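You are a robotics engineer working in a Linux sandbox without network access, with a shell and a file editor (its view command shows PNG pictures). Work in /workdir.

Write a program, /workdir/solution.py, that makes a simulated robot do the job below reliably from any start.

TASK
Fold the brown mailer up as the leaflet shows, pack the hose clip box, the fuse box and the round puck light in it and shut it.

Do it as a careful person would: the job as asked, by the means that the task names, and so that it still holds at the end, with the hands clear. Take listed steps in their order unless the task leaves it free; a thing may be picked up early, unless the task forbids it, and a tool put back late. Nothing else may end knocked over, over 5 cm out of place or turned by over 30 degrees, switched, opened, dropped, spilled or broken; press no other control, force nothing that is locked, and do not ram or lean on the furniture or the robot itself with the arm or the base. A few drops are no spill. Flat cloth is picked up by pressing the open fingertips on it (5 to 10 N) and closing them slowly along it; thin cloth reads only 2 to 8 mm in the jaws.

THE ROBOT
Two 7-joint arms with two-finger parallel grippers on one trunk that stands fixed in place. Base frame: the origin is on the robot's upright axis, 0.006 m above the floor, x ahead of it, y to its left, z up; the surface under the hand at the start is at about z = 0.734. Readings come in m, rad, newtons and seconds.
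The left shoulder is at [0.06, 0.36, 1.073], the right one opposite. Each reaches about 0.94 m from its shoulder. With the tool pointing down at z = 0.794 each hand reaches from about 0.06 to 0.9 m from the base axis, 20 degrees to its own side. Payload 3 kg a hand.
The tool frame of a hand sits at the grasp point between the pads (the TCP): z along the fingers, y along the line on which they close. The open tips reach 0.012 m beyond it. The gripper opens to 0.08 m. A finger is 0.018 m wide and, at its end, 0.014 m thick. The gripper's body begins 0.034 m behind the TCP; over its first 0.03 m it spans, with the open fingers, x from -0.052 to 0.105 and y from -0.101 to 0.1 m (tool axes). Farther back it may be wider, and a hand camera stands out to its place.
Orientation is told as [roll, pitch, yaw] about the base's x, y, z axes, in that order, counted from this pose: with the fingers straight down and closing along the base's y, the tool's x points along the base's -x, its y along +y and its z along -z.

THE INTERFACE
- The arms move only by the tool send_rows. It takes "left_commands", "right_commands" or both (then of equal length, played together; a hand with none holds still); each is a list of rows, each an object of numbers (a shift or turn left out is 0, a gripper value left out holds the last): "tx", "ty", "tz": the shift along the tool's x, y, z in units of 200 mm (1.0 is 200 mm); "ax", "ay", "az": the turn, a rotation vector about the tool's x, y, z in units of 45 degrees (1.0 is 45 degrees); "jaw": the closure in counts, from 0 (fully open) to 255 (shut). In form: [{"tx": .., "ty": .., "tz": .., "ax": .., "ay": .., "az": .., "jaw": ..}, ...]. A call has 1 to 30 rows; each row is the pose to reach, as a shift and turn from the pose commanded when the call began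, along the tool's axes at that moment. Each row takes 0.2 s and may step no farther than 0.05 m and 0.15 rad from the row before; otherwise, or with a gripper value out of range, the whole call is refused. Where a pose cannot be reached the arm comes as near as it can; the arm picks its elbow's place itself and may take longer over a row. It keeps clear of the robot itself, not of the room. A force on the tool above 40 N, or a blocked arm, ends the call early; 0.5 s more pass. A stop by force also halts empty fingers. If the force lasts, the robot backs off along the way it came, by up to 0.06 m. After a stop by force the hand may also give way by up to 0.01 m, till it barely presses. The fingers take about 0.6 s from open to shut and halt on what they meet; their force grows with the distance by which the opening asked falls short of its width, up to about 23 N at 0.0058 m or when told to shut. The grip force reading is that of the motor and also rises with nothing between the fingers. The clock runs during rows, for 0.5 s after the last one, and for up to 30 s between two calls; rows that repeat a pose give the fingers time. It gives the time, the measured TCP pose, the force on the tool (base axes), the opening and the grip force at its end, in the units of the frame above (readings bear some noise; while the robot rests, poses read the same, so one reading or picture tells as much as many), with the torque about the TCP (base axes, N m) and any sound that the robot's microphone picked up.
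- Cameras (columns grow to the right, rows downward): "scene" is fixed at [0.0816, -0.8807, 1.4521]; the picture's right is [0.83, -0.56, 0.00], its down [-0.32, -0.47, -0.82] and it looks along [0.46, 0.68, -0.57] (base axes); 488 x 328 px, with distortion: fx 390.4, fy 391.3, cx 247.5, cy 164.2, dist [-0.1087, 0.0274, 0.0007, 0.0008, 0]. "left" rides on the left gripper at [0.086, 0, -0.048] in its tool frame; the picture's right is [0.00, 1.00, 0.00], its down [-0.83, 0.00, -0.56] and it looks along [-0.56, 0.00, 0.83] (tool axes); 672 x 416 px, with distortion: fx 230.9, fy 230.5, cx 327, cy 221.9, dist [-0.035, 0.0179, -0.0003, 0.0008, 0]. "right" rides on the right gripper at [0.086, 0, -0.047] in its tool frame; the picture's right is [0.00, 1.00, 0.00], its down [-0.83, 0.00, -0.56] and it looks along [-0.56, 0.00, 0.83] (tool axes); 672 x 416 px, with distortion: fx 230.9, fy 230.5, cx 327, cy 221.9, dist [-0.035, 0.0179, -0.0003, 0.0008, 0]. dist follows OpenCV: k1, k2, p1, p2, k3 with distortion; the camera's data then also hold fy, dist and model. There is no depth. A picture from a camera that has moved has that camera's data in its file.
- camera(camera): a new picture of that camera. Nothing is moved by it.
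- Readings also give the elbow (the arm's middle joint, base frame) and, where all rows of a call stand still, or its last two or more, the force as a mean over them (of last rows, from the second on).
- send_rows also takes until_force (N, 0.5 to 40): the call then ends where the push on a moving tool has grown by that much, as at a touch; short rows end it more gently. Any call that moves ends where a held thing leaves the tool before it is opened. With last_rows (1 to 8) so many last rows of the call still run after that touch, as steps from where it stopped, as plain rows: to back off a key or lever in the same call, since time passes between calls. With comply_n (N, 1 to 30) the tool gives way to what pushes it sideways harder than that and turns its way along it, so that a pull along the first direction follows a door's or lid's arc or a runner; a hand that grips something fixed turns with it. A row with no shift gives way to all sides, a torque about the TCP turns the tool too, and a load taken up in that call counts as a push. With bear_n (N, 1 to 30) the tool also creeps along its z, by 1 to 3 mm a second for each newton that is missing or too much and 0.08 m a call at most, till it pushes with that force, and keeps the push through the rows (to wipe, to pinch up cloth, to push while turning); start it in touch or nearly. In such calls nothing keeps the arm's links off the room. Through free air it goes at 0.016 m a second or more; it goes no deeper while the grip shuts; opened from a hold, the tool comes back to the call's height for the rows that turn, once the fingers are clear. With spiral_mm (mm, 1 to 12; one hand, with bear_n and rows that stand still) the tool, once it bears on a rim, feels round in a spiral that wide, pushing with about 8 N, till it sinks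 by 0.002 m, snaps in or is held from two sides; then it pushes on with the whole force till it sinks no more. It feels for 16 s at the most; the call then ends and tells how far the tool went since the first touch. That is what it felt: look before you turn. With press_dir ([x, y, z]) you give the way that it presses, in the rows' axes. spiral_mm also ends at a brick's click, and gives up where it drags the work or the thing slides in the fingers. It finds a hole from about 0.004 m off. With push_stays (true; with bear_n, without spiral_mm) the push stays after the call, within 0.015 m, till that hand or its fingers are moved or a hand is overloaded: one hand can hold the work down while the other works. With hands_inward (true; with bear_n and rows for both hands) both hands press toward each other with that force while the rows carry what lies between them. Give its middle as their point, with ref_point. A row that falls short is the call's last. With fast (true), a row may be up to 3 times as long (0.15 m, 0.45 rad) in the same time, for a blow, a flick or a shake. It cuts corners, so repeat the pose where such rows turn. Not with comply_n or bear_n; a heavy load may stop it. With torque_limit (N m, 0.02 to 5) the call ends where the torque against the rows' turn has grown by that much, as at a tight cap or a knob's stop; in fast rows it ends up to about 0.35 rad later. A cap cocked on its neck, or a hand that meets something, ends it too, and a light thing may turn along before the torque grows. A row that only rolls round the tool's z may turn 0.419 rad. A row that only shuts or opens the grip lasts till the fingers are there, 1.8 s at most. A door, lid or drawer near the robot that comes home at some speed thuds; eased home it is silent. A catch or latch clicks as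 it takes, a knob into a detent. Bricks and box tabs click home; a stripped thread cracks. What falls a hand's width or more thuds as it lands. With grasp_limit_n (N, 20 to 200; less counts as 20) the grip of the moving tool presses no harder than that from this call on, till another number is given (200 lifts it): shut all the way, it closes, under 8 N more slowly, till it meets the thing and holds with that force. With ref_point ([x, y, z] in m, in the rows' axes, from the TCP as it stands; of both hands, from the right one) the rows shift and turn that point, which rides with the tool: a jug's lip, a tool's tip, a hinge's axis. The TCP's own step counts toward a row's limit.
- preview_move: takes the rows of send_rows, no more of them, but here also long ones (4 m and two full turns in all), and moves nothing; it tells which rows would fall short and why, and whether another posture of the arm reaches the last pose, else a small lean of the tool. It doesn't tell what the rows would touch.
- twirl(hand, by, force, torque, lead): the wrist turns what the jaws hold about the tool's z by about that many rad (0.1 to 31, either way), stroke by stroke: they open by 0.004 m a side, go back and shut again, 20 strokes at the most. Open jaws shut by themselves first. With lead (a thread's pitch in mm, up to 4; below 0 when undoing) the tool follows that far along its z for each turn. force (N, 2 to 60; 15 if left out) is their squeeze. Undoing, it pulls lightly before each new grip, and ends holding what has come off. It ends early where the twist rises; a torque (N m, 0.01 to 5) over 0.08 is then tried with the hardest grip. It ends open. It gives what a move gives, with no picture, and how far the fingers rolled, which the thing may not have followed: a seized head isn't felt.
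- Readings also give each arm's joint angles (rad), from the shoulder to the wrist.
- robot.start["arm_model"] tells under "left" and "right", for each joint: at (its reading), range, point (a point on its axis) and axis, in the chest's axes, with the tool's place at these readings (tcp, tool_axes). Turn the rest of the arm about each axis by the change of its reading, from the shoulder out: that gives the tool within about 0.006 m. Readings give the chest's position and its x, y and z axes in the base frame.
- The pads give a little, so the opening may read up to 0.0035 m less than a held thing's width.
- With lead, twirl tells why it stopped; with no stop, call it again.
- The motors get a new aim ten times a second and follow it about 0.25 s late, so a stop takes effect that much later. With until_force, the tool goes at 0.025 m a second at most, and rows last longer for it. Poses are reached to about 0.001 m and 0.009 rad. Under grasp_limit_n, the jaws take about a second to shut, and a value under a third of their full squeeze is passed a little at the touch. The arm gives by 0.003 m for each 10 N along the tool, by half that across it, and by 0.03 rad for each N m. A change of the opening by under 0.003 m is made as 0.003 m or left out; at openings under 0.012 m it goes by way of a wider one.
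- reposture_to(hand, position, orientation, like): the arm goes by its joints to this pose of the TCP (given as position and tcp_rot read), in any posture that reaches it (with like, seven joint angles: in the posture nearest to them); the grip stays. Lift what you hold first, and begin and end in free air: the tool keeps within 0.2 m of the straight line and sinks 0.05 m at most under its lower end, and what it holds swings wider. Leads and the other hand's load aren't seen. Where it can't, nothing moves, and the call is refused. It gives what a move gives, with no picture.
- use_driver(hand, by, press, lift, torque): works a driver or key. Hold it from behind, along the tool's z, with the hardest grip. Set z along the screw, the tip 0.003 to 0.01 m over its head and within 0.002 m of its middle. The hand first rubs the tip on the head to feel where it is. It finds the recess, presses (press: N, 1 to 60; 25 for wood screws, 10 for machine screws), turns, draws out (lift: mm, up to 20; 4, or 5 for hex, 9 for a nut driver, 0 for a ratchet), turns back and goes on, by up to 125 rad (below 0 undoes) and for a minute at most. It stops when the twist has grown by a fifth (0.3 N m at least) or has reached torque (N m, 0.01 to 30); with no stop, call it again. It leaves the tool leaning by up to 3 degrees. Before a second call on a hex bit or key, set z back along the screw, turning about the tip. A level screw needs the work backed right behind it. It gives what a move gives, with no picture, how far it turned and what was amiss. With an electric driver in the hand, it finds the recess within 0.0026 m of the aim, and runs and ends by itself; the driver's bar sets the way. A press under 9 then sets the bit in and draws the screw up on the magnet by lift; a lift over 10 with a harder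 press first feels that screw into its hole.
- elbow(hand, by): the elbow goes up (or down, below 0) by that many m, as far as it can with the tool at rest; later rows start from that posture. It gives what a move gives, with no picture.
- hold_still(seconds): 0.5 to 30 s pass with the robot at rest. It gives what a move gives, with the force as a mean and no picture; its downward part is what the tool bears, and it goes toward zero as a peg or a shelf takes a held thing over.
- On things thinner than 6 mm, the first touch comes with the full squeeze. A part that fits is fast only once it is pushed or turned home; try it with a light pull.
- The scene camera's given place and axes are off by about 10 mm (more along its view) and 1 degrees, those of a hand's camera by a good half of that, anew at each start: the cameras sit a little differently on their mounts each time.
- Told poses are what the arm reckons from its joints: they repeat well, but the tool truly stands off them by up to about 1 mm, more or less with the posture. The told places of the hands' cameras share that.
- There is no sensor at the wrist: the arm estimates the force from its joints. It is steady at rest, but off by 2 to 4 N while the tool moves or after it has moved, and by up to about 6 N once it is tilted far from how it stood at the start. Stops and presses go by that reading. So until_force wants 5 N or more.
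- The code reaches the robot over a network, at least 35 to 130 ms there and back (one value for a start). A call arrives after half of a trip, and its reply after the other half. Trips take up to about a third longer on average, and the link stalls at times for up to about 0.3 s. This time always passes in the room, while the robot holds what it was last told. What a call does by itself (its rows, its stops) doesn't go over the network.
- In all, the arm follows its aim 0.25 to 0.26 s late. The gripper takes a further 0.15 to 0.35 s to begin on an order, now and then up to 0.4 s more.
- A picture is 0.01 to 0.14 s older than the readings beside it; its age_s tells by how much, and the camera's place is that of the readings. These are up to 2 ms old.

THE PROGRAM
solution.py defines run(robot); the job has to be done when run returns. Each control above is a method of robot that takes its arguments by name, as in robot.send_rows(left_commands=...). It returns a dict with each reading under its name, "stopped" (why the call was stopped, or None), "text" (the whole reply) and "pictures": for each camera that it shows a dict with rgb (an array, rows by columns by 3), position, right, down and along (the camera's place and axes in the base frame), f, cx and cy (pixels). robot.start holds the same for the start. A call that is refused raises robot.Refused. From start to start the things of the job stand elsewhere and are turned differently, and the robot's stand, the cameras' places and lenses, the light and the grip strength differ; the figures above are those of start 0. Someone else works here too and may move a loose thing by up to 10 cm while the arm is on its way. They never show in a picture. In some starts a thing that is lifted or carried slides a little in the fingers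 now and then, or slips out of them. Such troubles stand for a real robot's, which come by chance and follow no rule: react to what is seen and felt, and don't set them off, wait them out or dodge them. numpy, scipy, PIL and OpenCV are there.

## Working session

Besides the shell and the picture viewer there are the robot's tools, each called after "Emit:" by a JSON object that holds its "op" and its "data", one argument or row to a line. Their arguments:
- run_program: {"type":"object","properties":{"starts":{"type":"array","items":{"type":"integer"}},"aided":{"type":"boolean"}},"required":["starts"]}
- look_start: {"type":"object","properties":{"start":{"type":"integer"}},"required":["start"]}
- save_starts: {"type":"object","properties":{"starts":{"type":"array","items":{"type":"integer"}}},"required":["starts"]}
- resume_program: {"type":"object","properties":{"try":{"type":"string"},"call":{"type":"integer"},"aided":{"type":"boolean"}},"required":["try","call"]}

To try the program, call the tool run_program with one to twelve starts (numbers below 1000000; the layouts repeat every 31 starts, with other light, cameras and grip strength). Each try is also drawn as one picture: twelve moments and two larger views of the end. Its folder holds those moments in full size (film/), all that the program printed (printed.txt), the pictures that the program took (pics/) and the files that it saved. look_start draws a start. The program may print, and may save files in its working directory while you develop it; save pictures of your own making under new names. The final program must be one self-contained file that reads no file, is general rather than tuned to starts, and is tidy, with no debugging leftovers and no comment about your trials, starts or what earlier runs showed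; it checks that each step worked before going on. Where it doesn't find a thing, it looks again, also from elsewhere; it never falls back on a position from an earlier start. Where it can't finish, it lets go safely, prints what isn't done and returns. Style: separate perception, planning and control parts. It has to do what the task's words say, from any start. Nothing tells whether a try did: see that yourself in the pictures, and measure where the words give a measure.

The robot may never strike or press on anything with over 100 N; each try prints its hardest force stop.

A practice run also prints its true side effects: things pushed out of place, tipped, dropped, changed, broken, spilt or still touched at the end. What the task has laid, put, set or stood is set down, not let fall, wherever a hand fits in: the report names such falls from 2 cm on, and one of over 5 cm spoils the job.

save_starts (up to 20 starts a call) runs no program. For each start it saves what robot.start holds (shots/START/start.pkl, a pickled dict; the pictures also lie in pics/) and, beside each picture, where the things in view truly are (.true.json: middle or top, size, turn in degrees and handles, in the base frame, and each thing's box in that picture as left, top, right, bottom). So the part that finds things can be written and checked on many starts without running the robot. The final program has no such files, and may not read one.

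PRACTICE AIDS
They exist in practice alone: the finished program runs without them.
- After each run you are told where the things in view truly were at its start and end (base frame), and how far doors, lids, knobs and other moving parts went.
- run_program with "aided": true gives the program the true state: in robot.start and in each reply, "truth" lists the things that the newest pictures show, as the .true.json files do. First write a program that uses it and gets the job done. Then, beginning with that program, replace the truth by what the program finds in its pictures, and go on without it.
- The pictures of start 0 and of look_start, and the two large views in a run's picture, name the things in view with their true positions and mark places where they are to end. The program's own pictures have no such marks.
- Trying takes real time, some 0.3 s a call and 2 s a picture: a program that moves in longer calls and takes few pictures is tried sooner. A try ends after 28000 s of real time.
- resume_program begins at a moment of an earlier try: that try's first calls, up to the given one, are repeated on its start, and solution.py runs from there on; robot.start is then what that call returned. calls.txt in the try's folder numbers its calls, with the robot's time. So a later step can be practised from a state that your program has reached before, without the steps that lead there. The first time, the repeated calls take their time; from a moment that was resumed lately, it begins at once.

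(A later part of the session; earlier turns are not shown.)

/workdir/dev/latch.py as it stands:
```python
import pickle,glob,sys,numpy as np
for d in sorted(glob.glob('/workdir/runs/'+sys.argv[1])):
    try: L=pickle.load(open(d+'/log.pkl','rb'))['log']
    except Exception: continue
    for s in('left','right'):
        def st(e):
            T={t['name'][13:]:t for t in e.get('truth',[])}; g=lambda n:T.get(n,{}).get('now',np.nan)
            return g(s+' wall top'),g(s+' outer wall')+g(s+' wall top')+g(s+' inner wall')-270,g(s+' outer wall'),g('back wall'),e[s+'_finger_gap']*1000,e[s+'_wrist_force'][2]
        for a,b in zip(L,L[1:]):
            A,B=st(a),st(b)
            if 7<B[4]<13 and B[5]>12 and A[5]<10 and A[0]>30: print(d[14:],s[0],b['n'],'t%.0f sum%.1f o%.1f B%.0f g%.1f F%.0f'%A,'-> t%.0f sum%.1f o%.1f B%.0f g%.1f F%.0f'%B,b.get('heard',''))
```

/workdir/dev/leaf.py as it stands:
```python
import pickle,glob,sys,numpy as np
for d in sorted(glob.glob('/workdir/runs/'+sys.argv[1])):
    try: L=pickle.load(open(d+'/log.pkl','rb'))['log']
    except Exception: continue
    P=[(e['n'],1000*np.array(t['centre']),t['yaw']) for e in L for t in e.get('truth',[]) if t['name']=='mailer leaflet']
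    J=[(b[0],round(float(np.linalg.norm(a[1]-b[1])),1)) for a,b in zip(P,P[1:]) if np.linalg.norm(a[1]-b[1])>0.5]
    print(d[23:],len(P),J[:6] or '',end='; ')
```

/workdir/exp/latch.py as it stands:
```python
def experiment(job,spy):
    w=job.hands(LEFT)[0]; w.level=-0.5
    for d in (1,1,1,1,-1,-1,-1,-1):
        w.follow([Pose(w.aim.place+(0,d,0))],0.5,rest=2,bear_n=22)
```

Emit:
{"op": "run_program", "data": {
  "starts": [372,373,374,377,378,379,381,382,383,384],
  "aided": true
}}

```text
start 372: the program ran to its end; ended at 1266 s after 592 calls; force stops 0; side effects: none; picture: runs/080_start372/film.png
truly, at the start (base frame, m): brown mailer middle [0.378, 0.01, 0.739], turned -90.0 degrees; hose clip box middle [0.471, -0.367, 0.747], turned 117.0 degrees; brown mailer inside top [0.382, 0.01, 0.74], turned -90.0 degrees; fuse box middle [0.691, 0.17, 0.746], turned -87.0 degrees; round puck light middle [0.561, 0.322, 0.746], turned 107.0 degrees; brown mailer left inner wall middle [0.379, 0.221, 0.739], turned to 0.0 degrees (shut 90.0, open 0.0); brown mailer left wall top middle [0.379, 0.185, 0.739], turned to 0.0 degrees (shut 90.0, open 0.0); brown mailer left back ear middle [0.475, 0.138, 0.739], turned to 0.0 degrees (shut 90.0, open 0.0); brown mailer left outer wall middle [0.379, 0.147, 0.739], turned to 0.0 degrees (shut 90.0, open 0.0); brown mailer right lid wing middle [0.573, -0.109, 0.739], turned to 0.0 degrees (shut 90.0, open 0.0); brown mailer right back ear middle [0.474, -0.119, 0.739], turned to 0.0 degrees (shut 90.0, open 0.0); brown mailer left lid wing middle [0.574, 0.126, 0.739], turned to 0.0 degrees (shut 90.0, open 0.0); brown mailer right wall top middle [0.378, -0.165, 0.739], turned to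 0.0 degrees (shut 90.0, open 0.0); brown mailer right outer wall middle [0.378, -0.128, 0.739], turned to 0.0 degrees (shut 90.0, open 0.0); brown mailer left front ear middle [0.282, 0.139, 0.739], turned to -0.0 degrees (shut 90.0, open 0.0); brown mailer lid middle [0.573, 0.009, 0.739], turned to -0.0 degrees (shut 90.0, open 0.0)
truly, at the end (base frame, m): brown mailer middle [0.511, 0.009, 0.739], turned 2.0 degrees; brown mailer left wall top middle [0.411, 0.006, 0.807], turned to 87.6 degrees (shut 90.0, open 0.0); brown mailer lid middle [0.511, 0.009, 0.804], turned to 91.4 degrees (shut 90.0, open 0.0); brown mailer front wall middle [0.513, -0.056, 0.772], turned to 89.3 degrees (shut 90.0, open 0.0); brown mailer back wall middle [0.509, 0.072, 0.773], turned to 90.8 degrees (shut 90.0, open 0.0); brown mailer tuck flap middle [0.513, -0.053, 0.771], turned to 88.2 degrees (shut 90.0, open 0.0); brown mailer left lid wing middle [0.42, 0.007, 0.779], turned to 91.7 degrees (shut 90.0, open 0.0); brown mailer left inner wall middle [0.415, 0.006, 0.773], turned to 91.8 degrees (shut 90.0, open 0.0); brown mailer left outer wall middle [0.407, 0.006, 0.773], turned to 89.6 degrees (shut 90.0, open 0.0); brown mailer right wall top middle [0.611, 0.011, 0.807], turned to 87.7 degrees (shut 90.0, open 0.0); brown mailer right lid wing middle [0.602, 0.012, 0.779], turned to 91.5 degrees (shut 90.0, open 0.0); brown mailer right inner wall middle [0.607, 0.011, 0.773], turned to 91.7 degrees (shut 90.0, open 0.0); brown mailer right outer wall middle [0.614, 0.012, 0.773], turned to 89.6 degrees (shut 90.0, open 0.0)
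truly, parts that move: brown mailer left inner wall turns from 90 (shut) to 0 (open) degrees: 0 at the start, 0 to 134.5 on the way, 91.8 at the end; brown mailer left wall top turns from 90 (shut) to 0 (open) degrees: 0 at the start, 0 to 91 on the way, 87.6 at the end; brown mailer left back ear turns from 90 (shut) to 0 (open) degrees: 0 at the start, -21.5 to 146.2 on the way, 89.6 at the end; brown mailer left outer wall turns from 90 (shut) to 0 (open) degrees: 0 at the start, 0 to 90.5 on the way, 89.6 at the end; brown mailer right lid wing turns from 90 (shut) to 0 (open) degrees: 0 at the start, -0.3 to 157.9 on the way, 91.5 at the end; brown mailer right back ear turns from 90 (shut) to 0 (open) degrees: 0 at the start, -21.5 to 146.5 on the way, 89.6 at the end; brown mailer left lid wing turns from 90 (shut) to 0 (open) degrees: 0 at the start, -0.1 to 157.9 on the way, 91.7 at the end; brown mailer right wall top turns from 90 (shut) to 0 (open) degrees: 0 at the start, -0.1 to 91.4 on the way, 87.7 at the end

start 373: the program ran to its end; ended at 1243 s after 579 calls; force stops 0; side effects: none; picture: runs/080_start373/film.png
truly, at the start (base frame, m): brown mailer middle [0.536, 0.004, 0.74], turned -104.0 degrees; hose clip box middle [0.611, -0.31, 0.748], turned -92.0 degrees; brown mailer inside top [0.54, 0.003, 0.742], turned -104.0 degrees; fuse box middle [0.677, 0.407, 0.748], turned -2.0 degrees; round puck light middle [0.707, 0.194, 0.748], turned 58.0 degrees; brown mailer right back ear middle [0.598, -0.144, 0.74], turned to 0.0 degrees (shut 90.0, open 0.0); brown mailer right outer wall middle [0.502, -0.129, 0.74], turned to 0.0 degrees (shut 90.0, open 0.0); brown mailer right wall top middle [0.493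, -0.165, 0.74], turned to 0.0 degrees (shut 90.0, open 0.0); brown mailer left inner wall middle [0.587, 0.21, 0.74], turned to 0.0 degrees (shut 90.0, open 0.0); brown mailer right inner wall middle [0.484, -0.201, 0.74], turned to 0.0 degrees (shut 90.0, open 0.0); brown mailer back wall middle [0.631, -0.02, 0.74], turned to -0.0 degrees (shut 90.0, open 0.0); brown mailer left wall top middle [0.578, 0.174, 0.74], turned to 0.0 degrees (shut 90.0, open 0.0); brown mailer right lid wing middle [0.697, -0.157, 0.74], turned to 0.0 degrees (shut 90.0, open 0.0); brown mailer left outer wall middle [0.569, 0.138, 0.74], turned to 0.0 degrees (shut 90.0, open 0.0); brown mailer left front ear middle [0.473, 0.153, 0.74], turned to -0.0 degrees (shut 90.0, open 0.0); brown mailer right front ear middle [0.411, -0.097, 0.74], turned to -0.0 degrees (shut 90.0, open 0.0)
truly, at the end (base frame, m): brown mailer middle [0.512, 0.011, 0.74], turned 0.0 degrees; brown mailer left wall top middle [0.412, 0.01, 0.808], turned to 87.8 degrees (shut 90.0, open 0.0); brown mailer lid middle [0.512, 0.011, 0.806], turned to 91.3 degrees (shut 90.0, open 0.0); brown mailer front wall middle [0.513, -0.054, 0.774], turned to 89.3 degrees (shut 90.0, open 0.0); brown mailer back wall middle [0.512, 0.074, 0.774], turned to 90.8 degrees (shut 90.0, open 0.0); brown mailer tuck flap middle [0.513, -0.051, 0.773], turned to 88.3 degrees (shut 90.0, open 0.0); brown mailer left lid wing middle [0.422, 0.011, 0.781], turned to 93.1 degrees (shut 90.0, open 0.0); brown mailer left inner wall middle [0.416, 0.01, 0.775], turned to 91.5 degrees (shut 90.0, open 0.0); brown mailer left outer wall middle [0.409, 0.01, 0.774], turned to 89.6 degrees (shut 90.0, open 0.0); brown mailer right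 wall top middle [0.613, 0.011, 0.808], turned to 87.7 degrees (shut 90.0, open 0.0); brown mailer right inner wall middle [0.609, 0.011, 0.775], turned to 91.7 degrees (shut 90.0, open 0.0); brown mailer right outer wall middle [0.616, 0.011, 0.774], turned to 89.6 degrees (shut 90.0, open 0.0)
truly, parts that move: brown mailer right back ear turns from 90 (shut) to 0 (open) degrees: 0 at the start, -27.5 to 145.4 on the way, 89.6 at the end; brown mailer right outer wall turns from 90 (shut) to 0 (open) degrees: 0 at the start, 0 to 90.4 on the way, 89.6 at the end; brown mailer right wall top turns from 90 (shut) to 0 (open) degrees: 0 at the start, -0.2 to 91.8 on the way, 87.7 at the end; brown mailer left inner wall turns from 90 (shut) to 0 (open) degrees: 0 at the start, 0 to 136.9 on the way, 91.5 at the end; brown mailer right inner wall turns from 90 (shut) to 0 (open) degrees: 0 at the start, 0 to 134.5 on the way, 91.7 at the end; brown mailer back wall turns from 90 (shut) to 0 (open) degrees: -0 at the start, -0 to 147.6 on the way, 90.8 at the end; brown mailer left wall top turns from 90 (shut) to 0 (open) degrees: 0 at the start, 0 to 91.4 on the way, 87.8 at the end; brown mailer right lid wing turns from 90 (shut) to 0 (open) degrees: 0 at the start, -0.2 to 159.9 on the way, 93 at the end

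start 374: the program ran to its end; ended at 1223 s after 579 calls; force stops 0; side effects: none; picture: runs/080_start374/film.png
truly, at the start (base frame, m): brown mailer middle [0.537, -0.094, 0.751], turned -64.0 degrees; hose clip box middle [0.406, -0.386, 0.759], turned -79.0 degrees; brown mailer inside top [0.541, -0.093, 0.753], turned -64.0 degrees; fuse box middle [0.543, 0.328, 0.759], turned -136.0 degrees; round puck light middle [0.515, 0.193, 0.759], turned -157.0 degrees; brown mailer right front ear middle [0.507, -0.253, 0.751], turned to -0.0 degrees (shut 90.0, open 0.0); brown mailer front wall middle [0.45, -0.137, 0.751], turned to 0.0 degrees (shut 90.0, open 0.0); brown mailer right outer wall middle [0.598, -0.218, 0.751], turned to 0.0 degrees (shut 90.0, open 0.0); brown mailer right wall top middle [0.614, -0.252, 0.751], turned to 0.0 degrees (shut 90.0, open 0.0); brown mailer right inner wall middle [0.63, -0.285, 0.751], turned to 0.0 degrees (shut 90.0, open 0.0); brown mailer right back ear middle [0.681, -0.168, 0.751], turned to 0.0 degrees (shut 90.0, open 0.0); brown mailer left inner wall middle [0.445, 0.096, 0.751], turned to 0.0 degrees (shut 90.0, open 0.0); brown mailer left back ear middle [0.568, 0.064, 0.751], turned to 0.0 degrees (shut 90.0, open 0.0); brown mailer left front ear middle [0.394, -0.021, 0.751], turned to -0.0 degrees (shut 90.0, open 0.0); brown mailer left lid wing middle [0.661, 0.097, 0.751], turned to 0.0 degrees (shut 90.0, open 0.0); brown mailer left wall top middle [0.461, 0.063, 0.751], turned to 0.0 degrees (shut 90.0, open 0.0)
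truly, at the end (base frame, m): brown mailer middle [0.513, 0.003, 0.751], turned 1.0 degrees; brown mailer left wall top middle [0.412, 0.001, 0.82], turned to 87.6 degrees (shut 90.0, open 0.0); brown mailer lid middle [0.513, 0.003, 0.817], turned to 91.0 degrees (shut 90.0, open 0.0); brown mailer back wall middle [0.512, 0.066, 0.786], turned to 91.1 degrees (shut 90.0, open 0.0); brown mailer front wall middle [0.514, -0.062, 0.785], turned to 89.2 degrees (shut 90.0, open 0.0); brown mailer tuck flap middle [0.514, -0.059, 0.784], turned to 88.6 degrees (shut 90.0, open 0.0); brown mailer left lid wing middle [0.422, 0.002, 0.792], turned to 93.2 degrees (shut 90.0, open 0.0); brown mailer left inner wall middle [0.416, 0.001, 0.786], turned to 91.8 degrees (shut 90.0, open 0.0); brown mailer right wall top middle [0.613, 0.004, 0.82], turned to 87.7 degrees (shut 90.0, open 0.0); brown mailer left outer wall middle [0.409, 0.001, 0.786], turned to 89.6 degrees (shut 90.0, open 0.0); brown mailer right lid wing middle [0.603, 0.004, 0.792], turned to 92.7 degrees (shut 90.0, open 0.0); brown mailer right inner wall middle [0.609, 0.004, 0.786], turned to 91.7 degrees (shut 90.0, open 0.0); brown mailer right outer wall middle [0.616, 0.004, 0.786], turned to 89.6 degrees (shut 90.0, open 0.0)
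truly, parts that move: brown mailer right front ear turns from 90 (shut) to 0 (open) degrees: -0 at the start, -21.2 to 152.5 on the way, 89.6 at the end; brown mailer front wall turns from 90 (shut) to 0 (open) degrees: 0 at the start, 0 to 144.1 on the way, 89.2 at the end; brown mailer right outer wall turns from 90 (shut) to 0 (open) degrees: 0 at the start, -0.1 to 90.4 on the way, 89.6 at the end; brown mailer right wall top turns from 90 (shut) to 0 (open) degrees: 0 at the start, -0.1 to 91.4 on the way, 87.7 at the end; brown mailer right inner wall turns from 90 (shut) to 0 (open) degrees: 0 at the start, 0 to 139.3 on the way, 91.7 at the end; brown mailer right back ear turns from 90 (shut) to 0 (open) degrees: 0 at the start, -21.9 to 146.3 on the way, 89.6 at the end; brown mailer left inner wall turns from 90 (shut) to 0 (open) degrees: 0 at the start, 0 to 135.6 on the way, 91.8 at the end; brown mailer left back ear turns from 90 (shut) to 0 (open) degrees: 0 at the start, -21.9 to 149.6 on the way, 89.6 at the end

start 377: the program ran to its end; ended at 1258 s after 591 calls; force stops 0; side effects: none; picture: runs/080_start377/film.png
truly, at the start (base frame, m): brown mailer middle [0.427, -0.082, 0.746], turned -112.0 degrees; hose clip box middle [0.596, -0.395, 0.754], turned 156.0 degrees; brown mailer inside top [0.43, -0.083, 0.748], turned -112.0 degrees; fuse box middle [0.564, 0.34, 0.754], turned -126.0 degrees; round puck light middle [0.643, 0.172, 0.754], turned 94.0 degrees; brown mailer left inner wall middle [0.506, 0.114, 0.746], turned to 0.0 degrees (shut 90.0, open 0.0); brown mailer right back ear middle [0.468, -0.237, 0.746], turned to 0.0 degrees (shut 90.0, open 0.0); brown mailer right lid wing middle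 [0.563, -0.264, 0.746], turned to 0.0 degrees (shut 90.0, open 0.0); brown mailer left wall top middle [0.492, 0.08, 0.746], turned to 0.0 degrees (shut 90.0, open 0.0); brown mailer back wall middle [0.518, -0.119, 0.746], turned to -0.0 degrees (shut 90.0, open 0.0); brown mailer lid middle [0.607, -0.155, 0.746], turned to -0.0 degrees (shut 90.0, open 0.0); brown mailer right outer wall middle [0.375, -0.209, 0.746], turned to 0.0 degrees (shut 90.0, open 0.0); brown mailer right wall top middle [0.361, -0.244, 0.746], turned to 0.0 degrees (shut 90.0, open 0.0); brown mailer right inner wall middle [0.347, -0.278, 0.746], turned to 0.0 degrees (shut 90.0, open 0.0); brown mailer left outer wall middle [0.478, 0.046, 0.746], turned to 0.0 degrees (shut 90.0, open 0.0); brown mailer left back ear middle [0.565, 0.001, 0.746], turned to 0.0 degrees (shut 90.0, open 0.0)
truly, at the end (base frame, m): brown mailer middle [0.511, 0.01, 0.746], turned 0.0 degrees; brown mailer left wall top middle [0.411, 0.01, 0.814], turned to 87.4 degrees (shut 90.0, open 0.0); brown mailer lid middle [0.511, 0.011, 0.812], turned to 91.1 degrees (shut 90.0, open 0.0); brown mailer back wall middle [0.511, 0.074, 0.78], turned to 91.1 degrees (shut 90.0, open 0.0); brown mailer front wall middle [0.511, -0.054, 0.78], turned to 89.3 degrees (shut 90.0, open 0.0); brown mailer tuck flap middle [0.511, -0.051, 0.779], turned to 88.6 degrees (shut 90.0, open 0.0); brown mailer left lid wing middle [0.42, 0.011, 0.786], turned to 92.1 degrees (shut 90.0, open 0.0); brown mailer left inner wall middle [0.415, 0.01, 0.781], turned to 92.0 degrees (shut 90.0, open 0.0); brown mailer left outer wall middle [0.408, 0.01, 0.78], turned to 89.6 degrees (shut 90.0, open 0.0); brown mailer right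 wall top middle [0.611, 0.011, 0.814], turned to 87.8 degrees (shut 90.0, open 0.0); brown mailer right inner wall middle [0.608, 0.011, 0.781], turned to 91.6 degrees (shut 90.0, open 0.0); brown mailer right outer wall middle [0.615, 0.011, 0.78], turned to 89.6 degrees (shut 90.0, open 0.0)
truly, parts that move: brown mailer left inner wall turns from 90 (shut) to 0 (open) degrees: 0 at the start, 0 to 136.4 on the way, 92 at the end; brown mailer right back ear turns from 90 (shut) to 0 (open) degrees: 0 at the start, -23.3 to 145.1 on the way, 89.6 at the end; brown mailer right lid wing turns from 90 (shut) to 0 (open) degrees: 0 at the start, -0.1 to 159.6 on the way, 92.4 at the end; brown mailer left wall top turns from 90 (shut) to 0 (open) degrees: 0 at the start, 0 to 91.4 on the way, 87.4 at the end; brown mailer back wall turns from 90 (shut) to 0 (open) degrees: -0 at the start, -0 to 146.2 on the way, 91.1 at the end; brown mailer lid turns from 90 (shut) to 0 (open) degrees: -0 at the start, -0.8 to 91.1 on the way, 91.1 at the end; brown mailer right outer wall turns from 90 (shut) to 0 (open) degrees: 0 at the start, 0 to 90.4 on the way, 89.6 at the end; brown mailer right wall top turns from 90 (shut) to 0 (open) degrees: 0 at the start, -0.1 to 91.5 on the way, 87.8 at the end

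start 378: the program ran to its end; ended at 1267 s after 590 calls; force stops 0; side effects: none; picture: runs/080_start378/film.png
truly, at the start (base frame, m): brown mailer middle [0.423, 0.0, 0.741], turned -62.0 degrees; hose clip box middle [0.567, -0.311, 0.749], turned -10.0 degrees; brown mailer inside top [0.426, 0.002, 0.743], turned -62.0 degrees; fuse box middle [0.58, 0.318, 0.749], turned -108.0 degrees; round puck light middle [0.424, 0.33, 0.749], turned -140.0 degrees; brown mailer right inner wall middle [0.522, -0.187, 0.741], turned to 0.0 degrees (shut 90.0, open 0.0); brown mailer right wall top middle [0.505, -0.155, 0.741], turned to 0.0 degrees (shut 90.0, open 0.0); brown mailer right outer wall middle [0.487, -0.122, 0.741], turned to 0.0 degrees (shut 90.0, open 0.0); brown mailer left lid wing middle [0.54, 0.195, 0.741], turned to 0.0 degrees (shut 90.0, open 0.0); brown mailer right back ear middle [0.568, -0.069, 0.741], turned to 0.0 degrees (shut 90.0, open 0.0); brown mailer right front ear middle [0.398, -0.159, 0.741], turned to -0.0 degrees (shut 90.0, open 0.0); brown mailer left back ear middle [0.448, 0.159, 0.741], turned to 0.0 degrees (shut 90.0, open 0.0); mailer leaflet middle [0.813, -0.319, 0.873], turned -106.0 degrees; brown mailer right lid wing middle [0.65, -0.013, 0.741], turned to 0.0 degrees (shut 90.0, open 0.0); brown mailer left inner wall middle [0.324, 0.187, 0.741], turned to 0.0 degrees (shut 90.0, open 0.0); brown mailer left wall top middle [0.341, 0.154, 0.741], turned to 0.0 degrees (shut 90.0, open 0.0)
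truly, at the end (base frame, m): brown mailer middle [0.51, 0.002, 0.741], turned 0.0 degrees; brown mailer left wall top middle [0.41, 0.001, 0.81], turned to 87.9 degrees (shut 90.0, open 0.0); brown mailer lid middle [0.51, 0.002, 0.807], turned to 91.0 degrees (shut 90.0, open 0.0); brown mailer front wall middle [0.51, -0.063, 0.775], turned to 89.2 degrees (shut 90.0, open 0.0); brown mailer back wall middle [0.51, 0.065, 0.776], turned to 91.1 degrees (shut 90.0, open 0.0); brown mailer tuck flap middle [0.51, -0.06, 0.774], turned to 88.6 degrees (shut 90.0, open 0.0); brown mailer left lid wing middle [0.419, 0.002, 0.782], turned to 92.8 degrees (shut 90.0, open 0.0); brown mailer left inner wall middle [0.414, 0.001, 0.776], turned to 91.5 degrees (shut 90.0, open 0.0); brown mailer right wall top middle [0.61, 0.002, 0.81], turned to 87.9 degrees (shut 90.0, open 0.0); brown mailer left outer wall middle [0.407, 0.001, 0.776], turned to 89.6 degrees (shut 90.0, open 0.0); brown mailer right inner wall middle [0.606, 0.002, 0.776], turned to 91.5 degrees (shut 90.0, open 0.0); brown mailer right outer wall middle [0.614, 0.002, 0.776], turned to 89.6 degrees (shut 90.0, open 0.0)
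truly, parts that move: brown mailer right inner wall turns from 90 (shut) to 0 (open) degrees: 0 at the start, 0 to 140.3 on the way, 91.5 at the end; brown mailer right wall top turns from 90 (shut) to 0 (open) degrees: 0 at the start, -0.1 to 91.5 on the way, 87.9 at the end; brown mailer right outer wall turns from 90 (shut) to 0 (open) degrees: 0 at the start, 0 to 90.5 on the way, 89.6 at the end; brown mailer left lid wing turns from 90 (shut) to 0 (open) degrees: 0 at the start, -0.2 to 160 on the way, 92.8 at the end; brown mailer right back ear turns from 90 (shut) to 0 (open) degrees: 0 at the start, -22.2 to 146.8 on the way, 89.6 at the end; brown mailer right front ear turns from 90 (shut) to 0 (open) degrees: -0 at the start, -23.3 to 151.6 on the way, 89.6 at the end; brown mailer left back ear turns from 90 (shut) to 0 (open) degrees: 0 at the start, -22.2 to 148.3 on the way, 89.6 at the end; brown mailer right lid wing turns from 90 (shut) to 0 (open) degrees: 0 at the start, -0.4 to 161.2 on the way, 94 at the end

start 379: the program ran to its end; ended at 1291 s after 620 calls; force stops 0; side effects: none; picture: runs/080_start379/film.png
truly, at the start (base frame, m): brown mailer middle [0.452, 0.048, 0.748], turned -122.0 degrees; hose clip box middle [0.487, -0.32, 0.756], turned -65.0 degrees; brown mailer inside top [0.455, 0.046, 0.75], turned -122.0 degrees; fuse box middle [0.698, 0.371, 0.756], turned -101.0 degrees; round puck light middle [0.716, 0.123, 0.756], turned 77.0 degrees; brown mailer right lid wing middle [0.555, -0.155, 0.748], turned to 0.0 degrees (shut 90.0, open 0.0); brown mailer left front ear middle [0.438, 0.209, 0.748], turned to -0.0 degrees (shut 90.0, open 0.0); brown mailer left inner wall middle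 [0.563, 0.228, 0.748], turned to 0.0 degrees (shut 90.0, open 0.0); brown mailer left wall top middle [0.544, 0.197, 0.748], turned to 0.0 degrees (shut 90.0, open 0.0); brown mailer right back ear middle [0.466, -0.112, 0.748], turned to 0.0 degrees (shut 90.0, open 0.0); brown mailer left outer wall middle [0.524, 0.165, 0.748], turned to 0.0 degrees (shut 90.0, open 0.0); brown mailer lid middle [0.617, -0.055, 0.748], turned to -0.0 degrees (shut 90.0, open 0.0); brown mailer back wall middle [0.535, -0.004, 0.748], turned to -0.0 degrees (shut 90.0, open 0.0); brown mailer tuck flap middle [0.695, -0.104, 0.748], turned to -0.0 degrees (shut 90.0, open 0.0); brown mailer right outer wall middle [0.379, -0.069, 0.748], turned to 0.0 degrees (shut 90.0, open 0.0); brown mailer right wall top middle [0.359, -0.1, 0.748], turned to 0.0 degrees (shut 90.0, open 0.0)
truly, at the end (base frame, m): brown mailer middle [0.512, 0.004, 0.748], turned 1.0 degrees; brown mailer left wall top middle [0.412, 0.002, 0.816], turned to 87.3 degrees (shut 90.0, open 0.0); brown mailer lid middle [0.512, 0.005, 0.814], turned to 91.1 degrees (shut 90.0, open 0.0); brown mailer front wall middle [0.514, -0.06, 0.782], turned to 89.3 degrees (shut 90.0, open 0.0); brown mailer back wall middle [0.511, 0.068, 0.782], turned to 91.0 degrees (shut 90.0, open 0.0); brown mailer tuck flap middle [0.514, -0.057, 0.781], turned to 88.5 degrees (shut 90.0, open 0.0); brown mailer left lid wing middle [0.421, 0.003, 0.788], turned to 91.7 degrees (shut 90.0, open 0.0); brown mailer left inner wall middle [0.416, 0.002, 0.783], turned to 92.1 degrees (shut 90.0, open 0.0); brown mailer left outer wall middle [0.409, 0.002, 0.782], turned to 89.6 degrees (shut 90.0, open 0.0); brown mailer right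 wall top middle [0.612, 0.007, 0.816], turned to 87.4 degrees (shut 90.0, open 0.0); brown mailer right inner wall middle [0.609, 0.007, 0.783], turned to 92.0 degrees (shut 90.0, open 0.0); brown mailer right outer wall middle [0.616, 0.007, 0.782], turned to 89.6 degrees (shut 90.0, open 0.0)
truly, parts that move: brown mailer right lid wing turns from 90 (shut) to 0 (open) degrees: 0 at the start, 0 to 160 on the way, 93.7 at the end; brown mailer left front ear turns from 90 (shut) to 0 (open) degrees: -0 at the start, -20.3 to 151.8 on the way, 89.6 at the end; brown mailer left inner wall turns from 90 (shut) to 0 (open) degrees: 0 at the start, 0 to 130.4 on the way, 92.1 at the end; brown mailer left wall top turns from 90 (shut) to 0 (open) degrees: 0 at the start, 0 to 89.1 on the way, 87.3 at the end; brown mailer right back ear turns from 90 (shut) to 0 (open) degrees: 0 at the start, -20.4 to 147.1 on the way, 89.6 at the end; brown mailer left outer wall turns from 90 (shut) to 0 (open) degrees: 0 at the start, 0 to 90.4 on the way, 89.6 at the end; brown mailer lid turns from 90 (shut) to 0 (open) degrees: -0 at the start, -1.6 to 91.2 on the way, 91.1 at the end; brown mailer back wall turns from 90 (shut) to 0 (open) degrees: -0 at the start, -0 to 145.1 on the way, 91 at the end

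start 381: the program ran to its end; ended at 1293 s after 594 calls; force stops 0; side effects: none; picture: runs/080_start381/film.png
truly, at the start (base frame, m): brown mailer middle [0.54, -0.021, 0.738], turned -62.0 degrees; hose clip box middle [0.657, -0.416, 0.746], turned -163.0 degrees; brown mailer inside top [0.544, -0.019, 0.74], turned -62.0 degrees; fuse box middle [0.675, 0.321, 0.746], turned -122.0 degrees; round puck light middle [0.377, 0.32, 0.746], turned 41.0 degrees; brown mailer right inner wall middle [0.641, -0.207, 0.738], turned to 0.0 degrees (shut 90.0, open 0.0); brown mailer right wall top middle [0.624, -0.174, 0.738], turned to 0.0 degrees (shut 90.0, open 0.0); brown mailer right front ear middle [0.517, -0.18, 0.738], turned to -0.0 degrees (shut 90.0, open 0.0); brown mailer right outer wall middle [0.606, -0.142, 0.738], turned to 0.0 degrees (shut 90.0, open 0.0); brown mailer left inner wall middle [0.44, 0.166, 0.738], turned to 0.0 degrees (shut 90.0, open 0.0); brown mailer left wall top middle [0.457, 0.133, 0.738], turned to 0.0 degrees (shut 90.0, open 0.0); brown mailer left back ear middle [0.564, 0.139, 0.738], turned to 0.0 degrees (shut 90.0, open 0.0); brown mailer right back ear middle [0.687, -0.088, 0.738], turned to 0.0 degrees (shut 90.0, open 0.0); brown mailer left outer wall middle [0.475, 0.1, 0.738], turned to 0.0 degrees (shut 90.0, open 0.0); brown mailer left lid wing middle [0.656, 0.176, 0.738], turned to 0.0 degrees (shut 90.0, open 0.0); brown mailer front wall middle [0.455, -0.067, 0.738], turned to 0.0 degrees (shut 90.0, open 0.0)
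truly, at the end (base frame, m): brown mailer middle [0.511, 0.008, 0.738], turned 1.0 degrees; brown mailer left wall top middle [0.411, 0.007, 0.807], turned to 87.8 degrees (shut 90.0, open 0.0); brown mailer lid middle [0.511, 0.008, 0.804], turned to 91.1 degrees (shut 90.0, open 0.0); brown mailer back wall middle [0.511, 0.071, 0.773], turned to 91.0 degrees (shut 90.0, open 0.0); brown mailer front wall middle [0.512, -0.057, 0.772], turned to 89.3 degrees (shut 90.0, open 0.0); brown mailer tuck flap middle [0.512, -0.053, 0.771], turned to 88.6 degrees (shut 90.0, open 0.0); brown mailer left lid wing middle [0.42, 0.007, 0.779], turned to 90.8 degrees (shut 90.0, open 0.0); brown mailer left inner wall middle [0.415, 0.007, 0.773], turned to 91.6 degrees (shut 90.0, open 0.0); brown mailer right wall top middle [0.611, 0.009, 0.807], turned to 87.5 degrees (shut 90.0, open 0.0); brown mailer left outer wall middle [0.408, 0.007, 0.773], turned to 89.6 degrees (shut 90.0, open 0.0); brown mailer right inner wall middle [0.608, 0.009, 0.773], turned to 91.9 degrees (shut 90.0, open 0.0); brown mailer right outer wall middle [0.615, 0.009, 0.773], turned to 89.6 degrees (shut 90.0, open 0.0)
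truly, parts that move: brown mailer right inner wall turns from 90 (shut) to 0 (open) degrees: 0 at the start, 0 to 140.4 on the way, 91.9 at the end; brown mailer right wall top turns from 90 (shut) to 0 (open) degrees: 0 at the start, -0.1 to 91.6 on the way, 87.5 at the end; brown mailer right front ear turns from 90 (shut) to 0 (open) degrees: -0 at the start, -18.2 to 152.8 on the way, 89.6 at the end; brown mailer right outer wall turns from 90 (shut) to 0 (open) degrees: 0 at the start, 0 to 90.4 on the way, 89.6 at the end; brown mailer left inner wall turns from 90 (shut) to 0 (open) degrees: 0 at the start, 0 to 136.5 on the way, 91.6 at the end; brown mailer left wall top turns from 90 (shut) to 0 (open) degrees: 0 at the start, 0 to 91.2 on the way, 87.8 at the end; brown mailer left back ear turns from 90 (shut) to 0 (open) degrees: 0 at the start, -23.5 to 148.1 on the way, 89.6 at the end; brown mailer right back ear turns from 90 (shut) to 0 (open) degrees: 0 at the start, -23.5 to 144.4 on the way, 89.6 at the end

start 382: the program ran to its end; ended at 1308 s after 616 calls; force stops 0; side effects: none; picture: runs/080_start382/film.png
truly, at the start (base frame, m): brown mailer middle [0.6, 0.112, 0.741], turned -154.0 degrees; hose clip box middle [0.598, -0.431, 0.749], turned -38.0 degrees; brown mailer inside top [0.602, 0.108, 0.742], turned -154.0 degrees; fuse box middle [0.557, 0.319, 0.748], turned 41.0 degrees; round puck light middle [0.396, 0.326, 0.748], turned -155.0 degrees; brown mailer right lid wing middle [0.582, -0.115, 0.741], turned to 0.0 degrees (shut 90.0, open 0.0); brown mailer lid middle [0.687, -0.062, 0.741], turned to -0.0 degrees (shut 90.0, open 0.0); brown mailer tuck flap middle [0.728, -0.145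, 0.741], turned to 0.0 degrees (shut 90.0, open 0.0); brown mailer right back ear middle [0.528, -0.032, 0.741], turned to 0.0 degrees (shut 90.0, open 0.0); brown mailer back wall middle [0.644, 0.024, 0.741], turned to 0.0 degrees (shut 90.0, open 0.0); brown mailer left lid wing middle [0.793, -0.011, 0.741], turned to 0.0 degrees (shut 90.0, open 0.0); brown mailer right outer wall middle [0.477, 0.051, 0.741], turned to 0.0 degrees (shut 90.0, open 0.0); brown mailer right wall top middle [0.444, 0.034, 0.741], turned to 0.0 degrees (shut 90.0, open 0.0); brown mailer right inner wall middle [0.411, 0.018, 0.741], turned to 0.0 degrees (shut 90.0, open 0.0); brown mailer left back ear middle [0.759, 0.083, 0.741], turned to 0.0 degrees (shut 90.0, open 0.0); brown mailer front wall middle [0.557, 0.199, 0.741], turned to 0.0 degrees (shut 90.0, open 0.0)
truly, at the end (base frame, m): brown mailer middle [0.511, 0.012, 0.741], turned 0.0 degrees; brown mailer left wall top middle [0.411, 0.011, 0.809], turned to 87.5 degrees (shut 90.0, open 0.0); brown mailer lid middle [0.511, 0.012, 0.807], turned to 91.2 degrees (shut 90.0, open 0.0); brown mailer back wall middle [0.51, 0.075, 0.775], turned to 90.9 degrees (shut 90.0, open 0.0); brown mailer front wall middle [0.511, -0.052, 0.775], turned to 89.3 degrees (shut 90.0, open 0.0); brown mailer tuck flap middle [0.511, -0.049, 0.774], turned to 88.4 degrees (shut 90.0, open 0.0); brown mailer left lid wing middle [0.42, 0.012, 0.781], turned to 92.1 degrees (shut 90.0, open 0.0); brown mailer right wall top middle [0.611, 0.013, 0.809], turned to 87.4 degrees (shut 90.0, open 0.0); brown mailer left outer wall middle [0.407, 0.011, 0.775], turned to 89.6 degrees (shut 90.0, open 0.0); brown mailer right inner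 wall middle [0.607, 0.013, 0.776], turned to 92.0 degrees (shut 90.0, open 0.0); brown mailer right outer wall middle [0.614, 0.013, 0.775], turned to 89.6 degrees (shut 90.0, open 0.0)
truly, parts that move: brown mailer right lid wing turns from 90 (shut) to 0 (open) degrees: 0 at the start, -0.4 to 157.8 on the way, 91.4 at the end; brown mailer lid turns from 90 (shut) to 0 (open) degrees: -0 at the start, -0 to 91.2 on the way, 91.2 at the end; brown mailer tuck flap turns from 90 (shut) to 0 (open) degrees: 0 at the start, 0 to 109.8 on the way, 88.4 at the end; brown mailer right back ear turns from 90 (shut) to 0 (open) degrees: 0 at the start, -20.8 to 146.3 on the way, 89.6 at the end; brown mailer back wall turns from 90 (shut) to 0 (open) degrees: 0 at the start, 0 to 145.2 on the way, 90.9 at the end; brown mailer left lid wing turns from 90 (shut) to 0 (open) degrees: 0 at the start, -0.2 to 158.6 on the way, 92.1 at the end; brown mailer right outer wall turns from 90 (shut) to 0 (open) degrees: 0 at the start, -0.1 to 90.4 on the way, 89.6 at the end; brown mailer right wall top turns from 90 (shut) to 0 (open) degrees: 0 at the start, -0.1 to 91.4 on the way, 87.4 at the end

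start 383: the program ran to its end; ended at 1242 s after 592 calls; force stops 0; side effects: none; picture: runs/080_start383/film.png
truly, at the start (base frame, m): brown mailer middle [0.629, 0.1, 0.747], turned 170.0 degrees; hose clip box middle [0.576, -0.287, 0.755], turned -76.0 degrees; brown mailer inside top [0.628, 0.096, 0.749], turned 170.0 degrees; fuse box middle [0.717, 0.348, 0.755], turned 13.0 degrees; round puck light middle [0.472, 0.363, 0.755], turned 117.0 degrees; brown mailer right front ear middle [0.518, 0.217, 0.747], turned to -0.0 degrees (shut 90.0, open 0.0); brown mailer right lid wing middle [0.48, -0.073, 0.747], turned to 0.0 degrees (shut 90.0, open 0.0); brown mailer front wall middle [0.645, 0.196, 0.747], turned to 0.0 degrees (shut 90.0, open 0.0); brown mailer right back ear middle [0.486, 0.026, 0.747], turned to 0.0 degrees (shut 90.0, open 0.0); brown mailer right outer wall middle [0.493, 0.123, 0.747], turned to 0.0 degrees (shut 90.0, open 0.0); brown mailer lid middle [0.596, -0.092, 0.747], turned to -0.0 degrees (shut 90.0, open 0.0); brown mailer right wall top middle [0.456, 0.129, 0.747], turned to 0.0 degrees (shut 90.0, open 0.0); brown mailer right inner wall middle [0.42, 0.135, 0.747], turned to 0.0 degrees (shut 90.0, open 0.0); brown mailer tuck flap middle [0.581, -0.183, 0.747], turned to -0.0 degrees (shut 90.0, open 0.0); brown mailer back wall middle [0.612, 0.003, 0.747], turned to -0.0 degrees (shut 90.0, open 0.0); brown mailer left front ear middle [0.772, 0.174, 0.747], turned to -0.0 degrees (shut 90.0, open 0.0)
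truly, at the end (base frame, m): brown mailer middle [0.513, 0.012, 0.747], turned 1.0 degrees; brown mailer left wall top middle [0.413, 0.009, 0.815], turned to 88.0 degrees (shut 90.0, open 0.0); brown mailer lid middle [0.513, 0.012, 0.813], turned to 91.3 degrees (shut 90.0, open 0.0); brown mailer back wall middle [0.511, 0.075, 0.781], turned to 90.9 degrees (shut 90.0, open 0.0); brown mailer front wall middle [0.514, -0.053, 0.781], turned to 89.4 degrees (shut 90.0, open 0.0); brown mailer tuck flap middle [0.514, -0.05, 0.78], turned to 88.3 degrees (shut 90.0, open 0.0); brown mailer left lid wing middle [0.422, 0.01, 0.788], turned to 93.0 degrees (shut 90.0, open 0.0); brown mailer left inner wall middle [0.417, 0.009, 0.782], turned to 91.4 degrees (shut 90.0, open 0.0); brown mailer left outer wall middle [0.409, 0.009, 0.781], turned to 89.6 degrees (shut 90.0, open 0.0); brown mailer right wall top middle [0.613, 0.014, 0.815], turned to 88.0 degrees (shut 90.0, open 0.0); brown mailer right inner wall middle [0.609, 0.014, 0.782], turned to 91.4 degrees (shut 90.0, open 0.0); brown mailer right outer wall middle [0.616, 0.014, 0.781], turned to 89.6 degrees (shut 90.0, open 0.0)
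truly, parts that move: brown mailer right front ear turns from 90 (shut) to 0 (open) degrees: -0 at the start, -23.1 to 153.2 on the way, 89.6 at the end; brown mailer right lid wing turns from 90 (shut) to 0 (open) degrees: 0 at the start, 0 to 157.9 on the way, 92 at the end; brown mailer front wall turns from 90 (shut) to 0 (open) degrees: 0 at the start, 0 to 144.8 on the way, 89.4 at the end; brown mailer right back ear turns from 90 (shut) to 0 (open) degrees: 0 at the start, -24.5 to 145.9 on the way, 89.6 at the end; brown mailer right outer wall turns from 90 (shut) to 0 (open) degrees: 0 at the start, 0 to 90.5 on the way, 89.6 at the end; brown mailer lid turns from 90 (shut) to 0 (open) degrees: -0 at the start, -0 to 91.3 on the way, 91.3 at the end; brown mailer right wall top turns from 90 (shut) to 0 (open) degrees: 0 at the start, -0.1 to 91.7 on the way, 88 at the end; brown mailer right inner wall turns from 90 (shut) to 0 (open) degrees: 0 at the start, 0 to 140.4 on the way, 91.4 at the end

start 384: the program ran to its end; ended at 1293 s after 611 calls; force stops 0; side effects: none; picture: runs/080_start384/film.png
truly, at the start (base frame, m): brown mailer middle [0.486, 0.153, 0.736], turned -82.0 degrees; hose clip box middle [0.647, -0.114, 0.744], turned -90.0 degrees; brown mailer inside top [0.49, 0.154, 0.737], turned -82.0 degrees; fuse box middle [0.716, 0.484, 0.743], turned -151.0 degrees; round puck light middle [0.606, 0.4, 0.743], turned -15.0 degrees; brown mailer right back ear middle [0.599, 0.039, 0.736], turned to 0.0 degrees (shut 90.0, open 0.0); brown mailer right outer wall middle [0.505, 0.017, 0.736], turned to 0.0 degrees (shut 90.0, open 0.0); brown mailer right wall top middle [0.51, -0.02, 0.736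], turned to 0.0 degrees (shut 90.0, open 0.0); brown mailer right lid wing middle [0.695, 0.064, 0.736], turned to 0.0 degrees (shut 90.0, open 0.0); brown mailer right inner wall middle [0.515, -0.056, 0.736], turned to 0.0 degrees (shut 90.0, open 0.0); brown mailer left inner wall middle [0.457, 0.363, 0.736], turned to 0.0 degrees (shut 90.0, open 0.0); brown mailer back wall middle [0.583, 0.167, 0.736], turned to -0.0 degrees (shut 90.0, open 0.0); brown mailer left wall top middle [0.462, 0.326, 0.736], turned to 0.0 degrees (shut 90.0, open 0.0); brown mailer lid middle [0.678, 0.18, 0.736], turned to -0.0 degrees (shut 90.0, open 0.0); brown mailer right front ear middle [0.408, 0.012, 0.736], turned to -0.0 degrees (shut 90.0, open 0.0); brown mailer left outer wall middle [0.467, 0.289, 0.736], turned to 0.0 degrees (shut 90.0, open 0.0)
truly, at the end (base frame, m): brown mailer middle [0.521, -0.003, 0.736], turned -1.0 degrees; brown mailer left wall top middle [0.42, -0.002, 0.804], turned to 88.1 degrees (shut 90.0, open 0.0); brown mailer lid middle [0.521, -0.003, 0.801], turned to 91.0 degrees (shut 90.0, open 0.0); brown mailer front wall middle [0.52, -0.067, 0.77], turned to 89.3 degrees (shut 90.0, open 0.0); brown mailer back wall middle [0.521, 0.06, 0.77], turned to 91.1 degrees (shut 90.0, open 0.0); brown mailer tuck flap middle [0.52, -0.064, 0.769], turned to 88.6 degrees (shut 90.0, open 0.0); brown mailer left lid wing middle [0.43, -0.001, 0.776], turned to 92.9 degrees (shut 90.0, open 0.0); brown mailer right wall top middle [0.621, -0.004, 0.804], turned to 88.1 degrees (shut 90.0, open 0.0); brown mailer left inner wall middle [0.424, -0.002, 0.771], turned to 91.3 degrees (shut 90.0, open 0.0); brown mailer left outer wall middle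 [0.417, -0.002, 0.77], turned to 89.6 degrees (shut 90.0, open 0.0); brown mailer right inner wall middle [0.617, -0.004, 0.771], turned to 91.3 degrees (shut 90.0, open 0.0); brown mailer right outer wall middle [0.624, -0.004, 0.77], turned to 89.6 degrees (shut 90.0, open 0.0)
truly, parts that move: brown mailer right back ear turns from 90 (shut) to 0 (open) degrees: 0 at the start, -18.4 to 149.2 on the way, 89.6 at the end; brown mailer right outer wall turns from 90 (shut) to 0 (open) degrees: 0 at the start, -0.4 to 90.5 on the way, 89.6 at the end; brown mailer right wall top turns from 90 (shut) to 0 (open) degrees: 0 at the start, -0.1 to 91.3 on the way, 88.1 at the end; brown mailer right lid wing turns from 90 (shut) to 0 (open) degrees: 0 at the start, 0 to 161.1 on the way, 94 at the end; brown mailer right inner wall turns from 90 (shut) to 0 (open) degrees: 0 at the start, 0 to 137.8 on the way, 91.3 at the end; brown mailer left inner wall turns from 90 (shut) to 0 (open) degrees: 0 at the start, 0 to 134 on the way, 91.3 at the end; brown mailer back wall turns from 90 (shut) to 0 (open) degrees: -0 at the start, -0 to 144.3 on the way, 91.1 at the end; brown mailer left wall top turns from 90 (shut) to 0 (open) degrees: 0 at the start, 0 to 90.9 on the way, 88.1 at the end
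```

```bash
cd /workdir && python3 dev/leaf.py '080*'; echo; grep -H "While\|FAILED\|STOPPED\|Traceback" runs/080_*/out.txt | cut -c10-170; cat dev/things.py; python3 dev/things.py '080*'; python3 dev/latch.py '080*' | cut -c1-160 | tail -22
```

```text
372 121 ; 373 97 ; 374 94 ; 377 52 ; 378 101 ; 379 47 ; 381 5 ; 382 33 ; 383 57 ; 384 17 ; 
start372/out.txt:While making room: the round puck light is not between the fingers
start377/out.txt:While making room: the fuse box is not between the fingers
start378/out.txt:While making room: the hose clip box is not between the fingers
start379/out.txt:While trying to roll in the right wall: the right hand met something
start379/out.txt:While trying to pack the hose clip box: the hose clip box slipped from the fingers
start381/out.txt:While making room: the round puck light is not between the fingers
start381/out.txt:  [254] SEE1 FAILED [453.1  39.6  -0. ] |M -0 0 0 y0| 35/0.49
start382/out.txt:While trying to pack the fuse box: the fuse box slipped from the fingers
start383/out.txt:While making room: the hose clip box is not between the fingers
exec(open('/workdir/dev/rp.py').read())
# check locate_thing on all hover views and looks
import collections
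for d in sorted(glob.glob('/workdir/runs/'+sys.argv[1])):
    r=Run(d[14:]); E=collections.defaultdict(list); ns=sorted(r.pics)
    groups=[[n] for n in ns if r.pics[n][2][0][2]<900 and r.pics[n][2][2]>70][:8]+[[f[0]-1,f[0]] for f in r.L['fits'] if f[1]>1][::3]
    for g in groups:
        V=[r.view(n) for n in g]; sc=r.scene(g[0])
        for th in THINGS:
            t=r.truth(g[-1]).get(th.name) or r.truth(g[0]).get(th.name)
            if not t: continue
            c=1000*vec(*t['centre'])
            if len(g)==1 and np.linalg.norm(c[:2]-r.pics[g[0]][2][0][:2])>20: continue
            s=sc.locate_thing(th,V); E[th.colour+str(len(g))].append('%.0f'%np.linalg.norm(place_of(s)[:2]-c[:2]) if s else f'X{g[-1]}')
    print(d[14:],*[k+':'+','.join(v) for k,v in sorted(E.items())])
080_start372 blue1:1 blue2:0,1,1,1,1,2,3,9 red1:0 red2:0,2,1,1,1,1,3,3 white1:2,3,X43,3,X441 white2:3,2,2,2,3,2,2,3
080_start373 blue1:0,0 blue2:2,1,2,3,2,2,3,X579 red1:1 red2:1,1,2,2,2,2,2,X579 white1:3,X51,2,X430 white2:2,3,2,1,1,1,1,X579
080_start374 blue1:1 blue2:2,1,2,1,2,2,4,X579 red1:1,1 red2:1,2,2,2,2,2,2,X579 white1:3,1,4,X430 white2:2,2,2,2,2,2,2,X579
080_start377 blue1:0 blue2:1,2,1,1,1,2,2,X565 red1:1,1,1 red2:1,0,1,1,1,1,3,7 white1:3,X30,2,X441 white2:3,2,1,1,1,1,2,X565
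080_start378 blue1:0,1 blue2:2,1,2,1,1,2,3,X565 red1:0,1 red2:1,1,1,1,0,1,3,3 white1:2,2,3,1 white2:2,2,2,3,2,2,2,1
080_start379 blue1:1,0,1 blue2:0,0,0,0,0,0,2,4 red1:0 red2:1,1,1,0,0,1,2,3 white1:2,X50,2,X472 white2:1,2,1,1,0,1,2,1
080_start381 blue1:0 blue2:1,2,2,2,1,2,2,X569 red1:0 red2:1,1,1,0,1,1,3,8 white1:3,3,X43,3,2 white2:1,2,2,4,4,4,2,1
080_start382 blue1:0 blue2:0,1,1,1,1,2,3,5 red1:1,1,1 red2:0,0,1,1,1,1,3,5 white1:4,1,3,1 white2:2,2,2,2,2,2,2,2
080_start383 blue1:1,1,1 blue2:2,1,2,2,2,3,2,3 red1:0 red2:1,0,1,1,X330,X435,1,6 white1:3,X63,3,X442 white2:2,2,3,3,3,3,3,X567
080_start384 blue1:0,1 blue2:2,1,2,2,2,2,3,2 red1:1 red2:3,2,3,3,3,3,2,4 white1:1,4,1,4 white2:1,2,2,1,2,2,1,2
080_start372 l 276 t71 sum0.1 o90.0 B84 g9.4 F8 -> t81 sum0.0 o89.7 B88 g9.7 F21 click, click
080_start372 r 373 t78 sum0.0 o89.8 Bnan g9.7 F10 -> t81 sum0.4 o90.1 Bnan g9.7 F22 click, click
080_start373 l 282 t73 sum0.0 o89.9 B85 g9.3 F7 -> t81 sum0.7 o90.4 B88 g10.2 F22 click, click
080_start373 r 380 t73 sum0.0 o89.9 Bnan g9.3 F6 -> t81 sum0.2 o89.9 Bnan g9.6 F22 click, click
080_start374 l 283 t76 sum-0.2 o89.8 B85 g9.9 F8 -> t83 sum0.5 o90.2 B88 g10.6 F21 click, click
080_start374 r 379 t79 sum-0.4 o89.7 Bnan g10.1 F10 -> t88 sum0.0 o89.7 Bnan g10.6 F22 click, click
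080_start377 l 273 t78 sum-0.5 o89.8 B84 g9.9 F9 -> t82 sum0.7 o90.3 B88 g10.6 F21 click, click
080_start377 r 371 t73 sum0.0 o89.9 Bnan g9.5 F6 -> t82 sum0.3 o90.0 Bnan g10.3 F21 click, click
080_start378 l 292 t74 sum-0.1 o89.9 B84 g9.4 F9 -> t82 sum0.2 o89.9 B88 g10.1 F21 click, click
080_start378 r 390 t78 sum-0.4 o89.8 Bnan g9.9 F9 -> t83 sum0.4 o90.0 Bnan g10.3 F23 click, click
080_start379 l 281 t69 sum0.0 o90.0 B84 g9.5 F6 -> t81 sum0.0 o89.7 B88 g9.7 F23 click, click
080_start379 r 406 t72 sum0.0 o89.9 Bnan g9.5 F9 -> t82 sum0.2 o89.9 Bnan g9.9 F22 click, click
080_start381 r 396 t75 sum0.0 o89.8 Bnan g9.6 F8 -> t82 sum0.2 o89.9 Bnan g9.9 F22 click, click
080_start382 l 282 t73 sum0.0 o89.9 B85 g9.5 F8 -> t81 sum0.0 o89.7 B88 g9.5 F20 click, click
080_start382 r 381 t73 sum0.0 o89.9 Bnan g9.5 F10 -> t81 sum0.3 o90.0 Bnan g9.8 F23 click, click
080_start383 l 295 t77 sum0.0 o89.8 B85 g9.5 F9 -> t82 sum0.0 o89.7 B88 g9.7 F23 click, click
080_start383 r 392 t72 sum0.0 o89.9 Bnan g9.5 F6 -> t82 sum0.1 o89.7 Bnan g9.7 F22 click, click
080_start384 l 281 t71 sum0.0 o89.9 B84 g9.5 F7 -> t82 sum0.0 o89.7 B88 g9.7 F22 click, click
080_start384 r 378 t75 sum0.1 o89.9 Bnan g9.5 F9 -> t81 sum0.6 o90.3 Bnan g10.1 F24 click, click
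```

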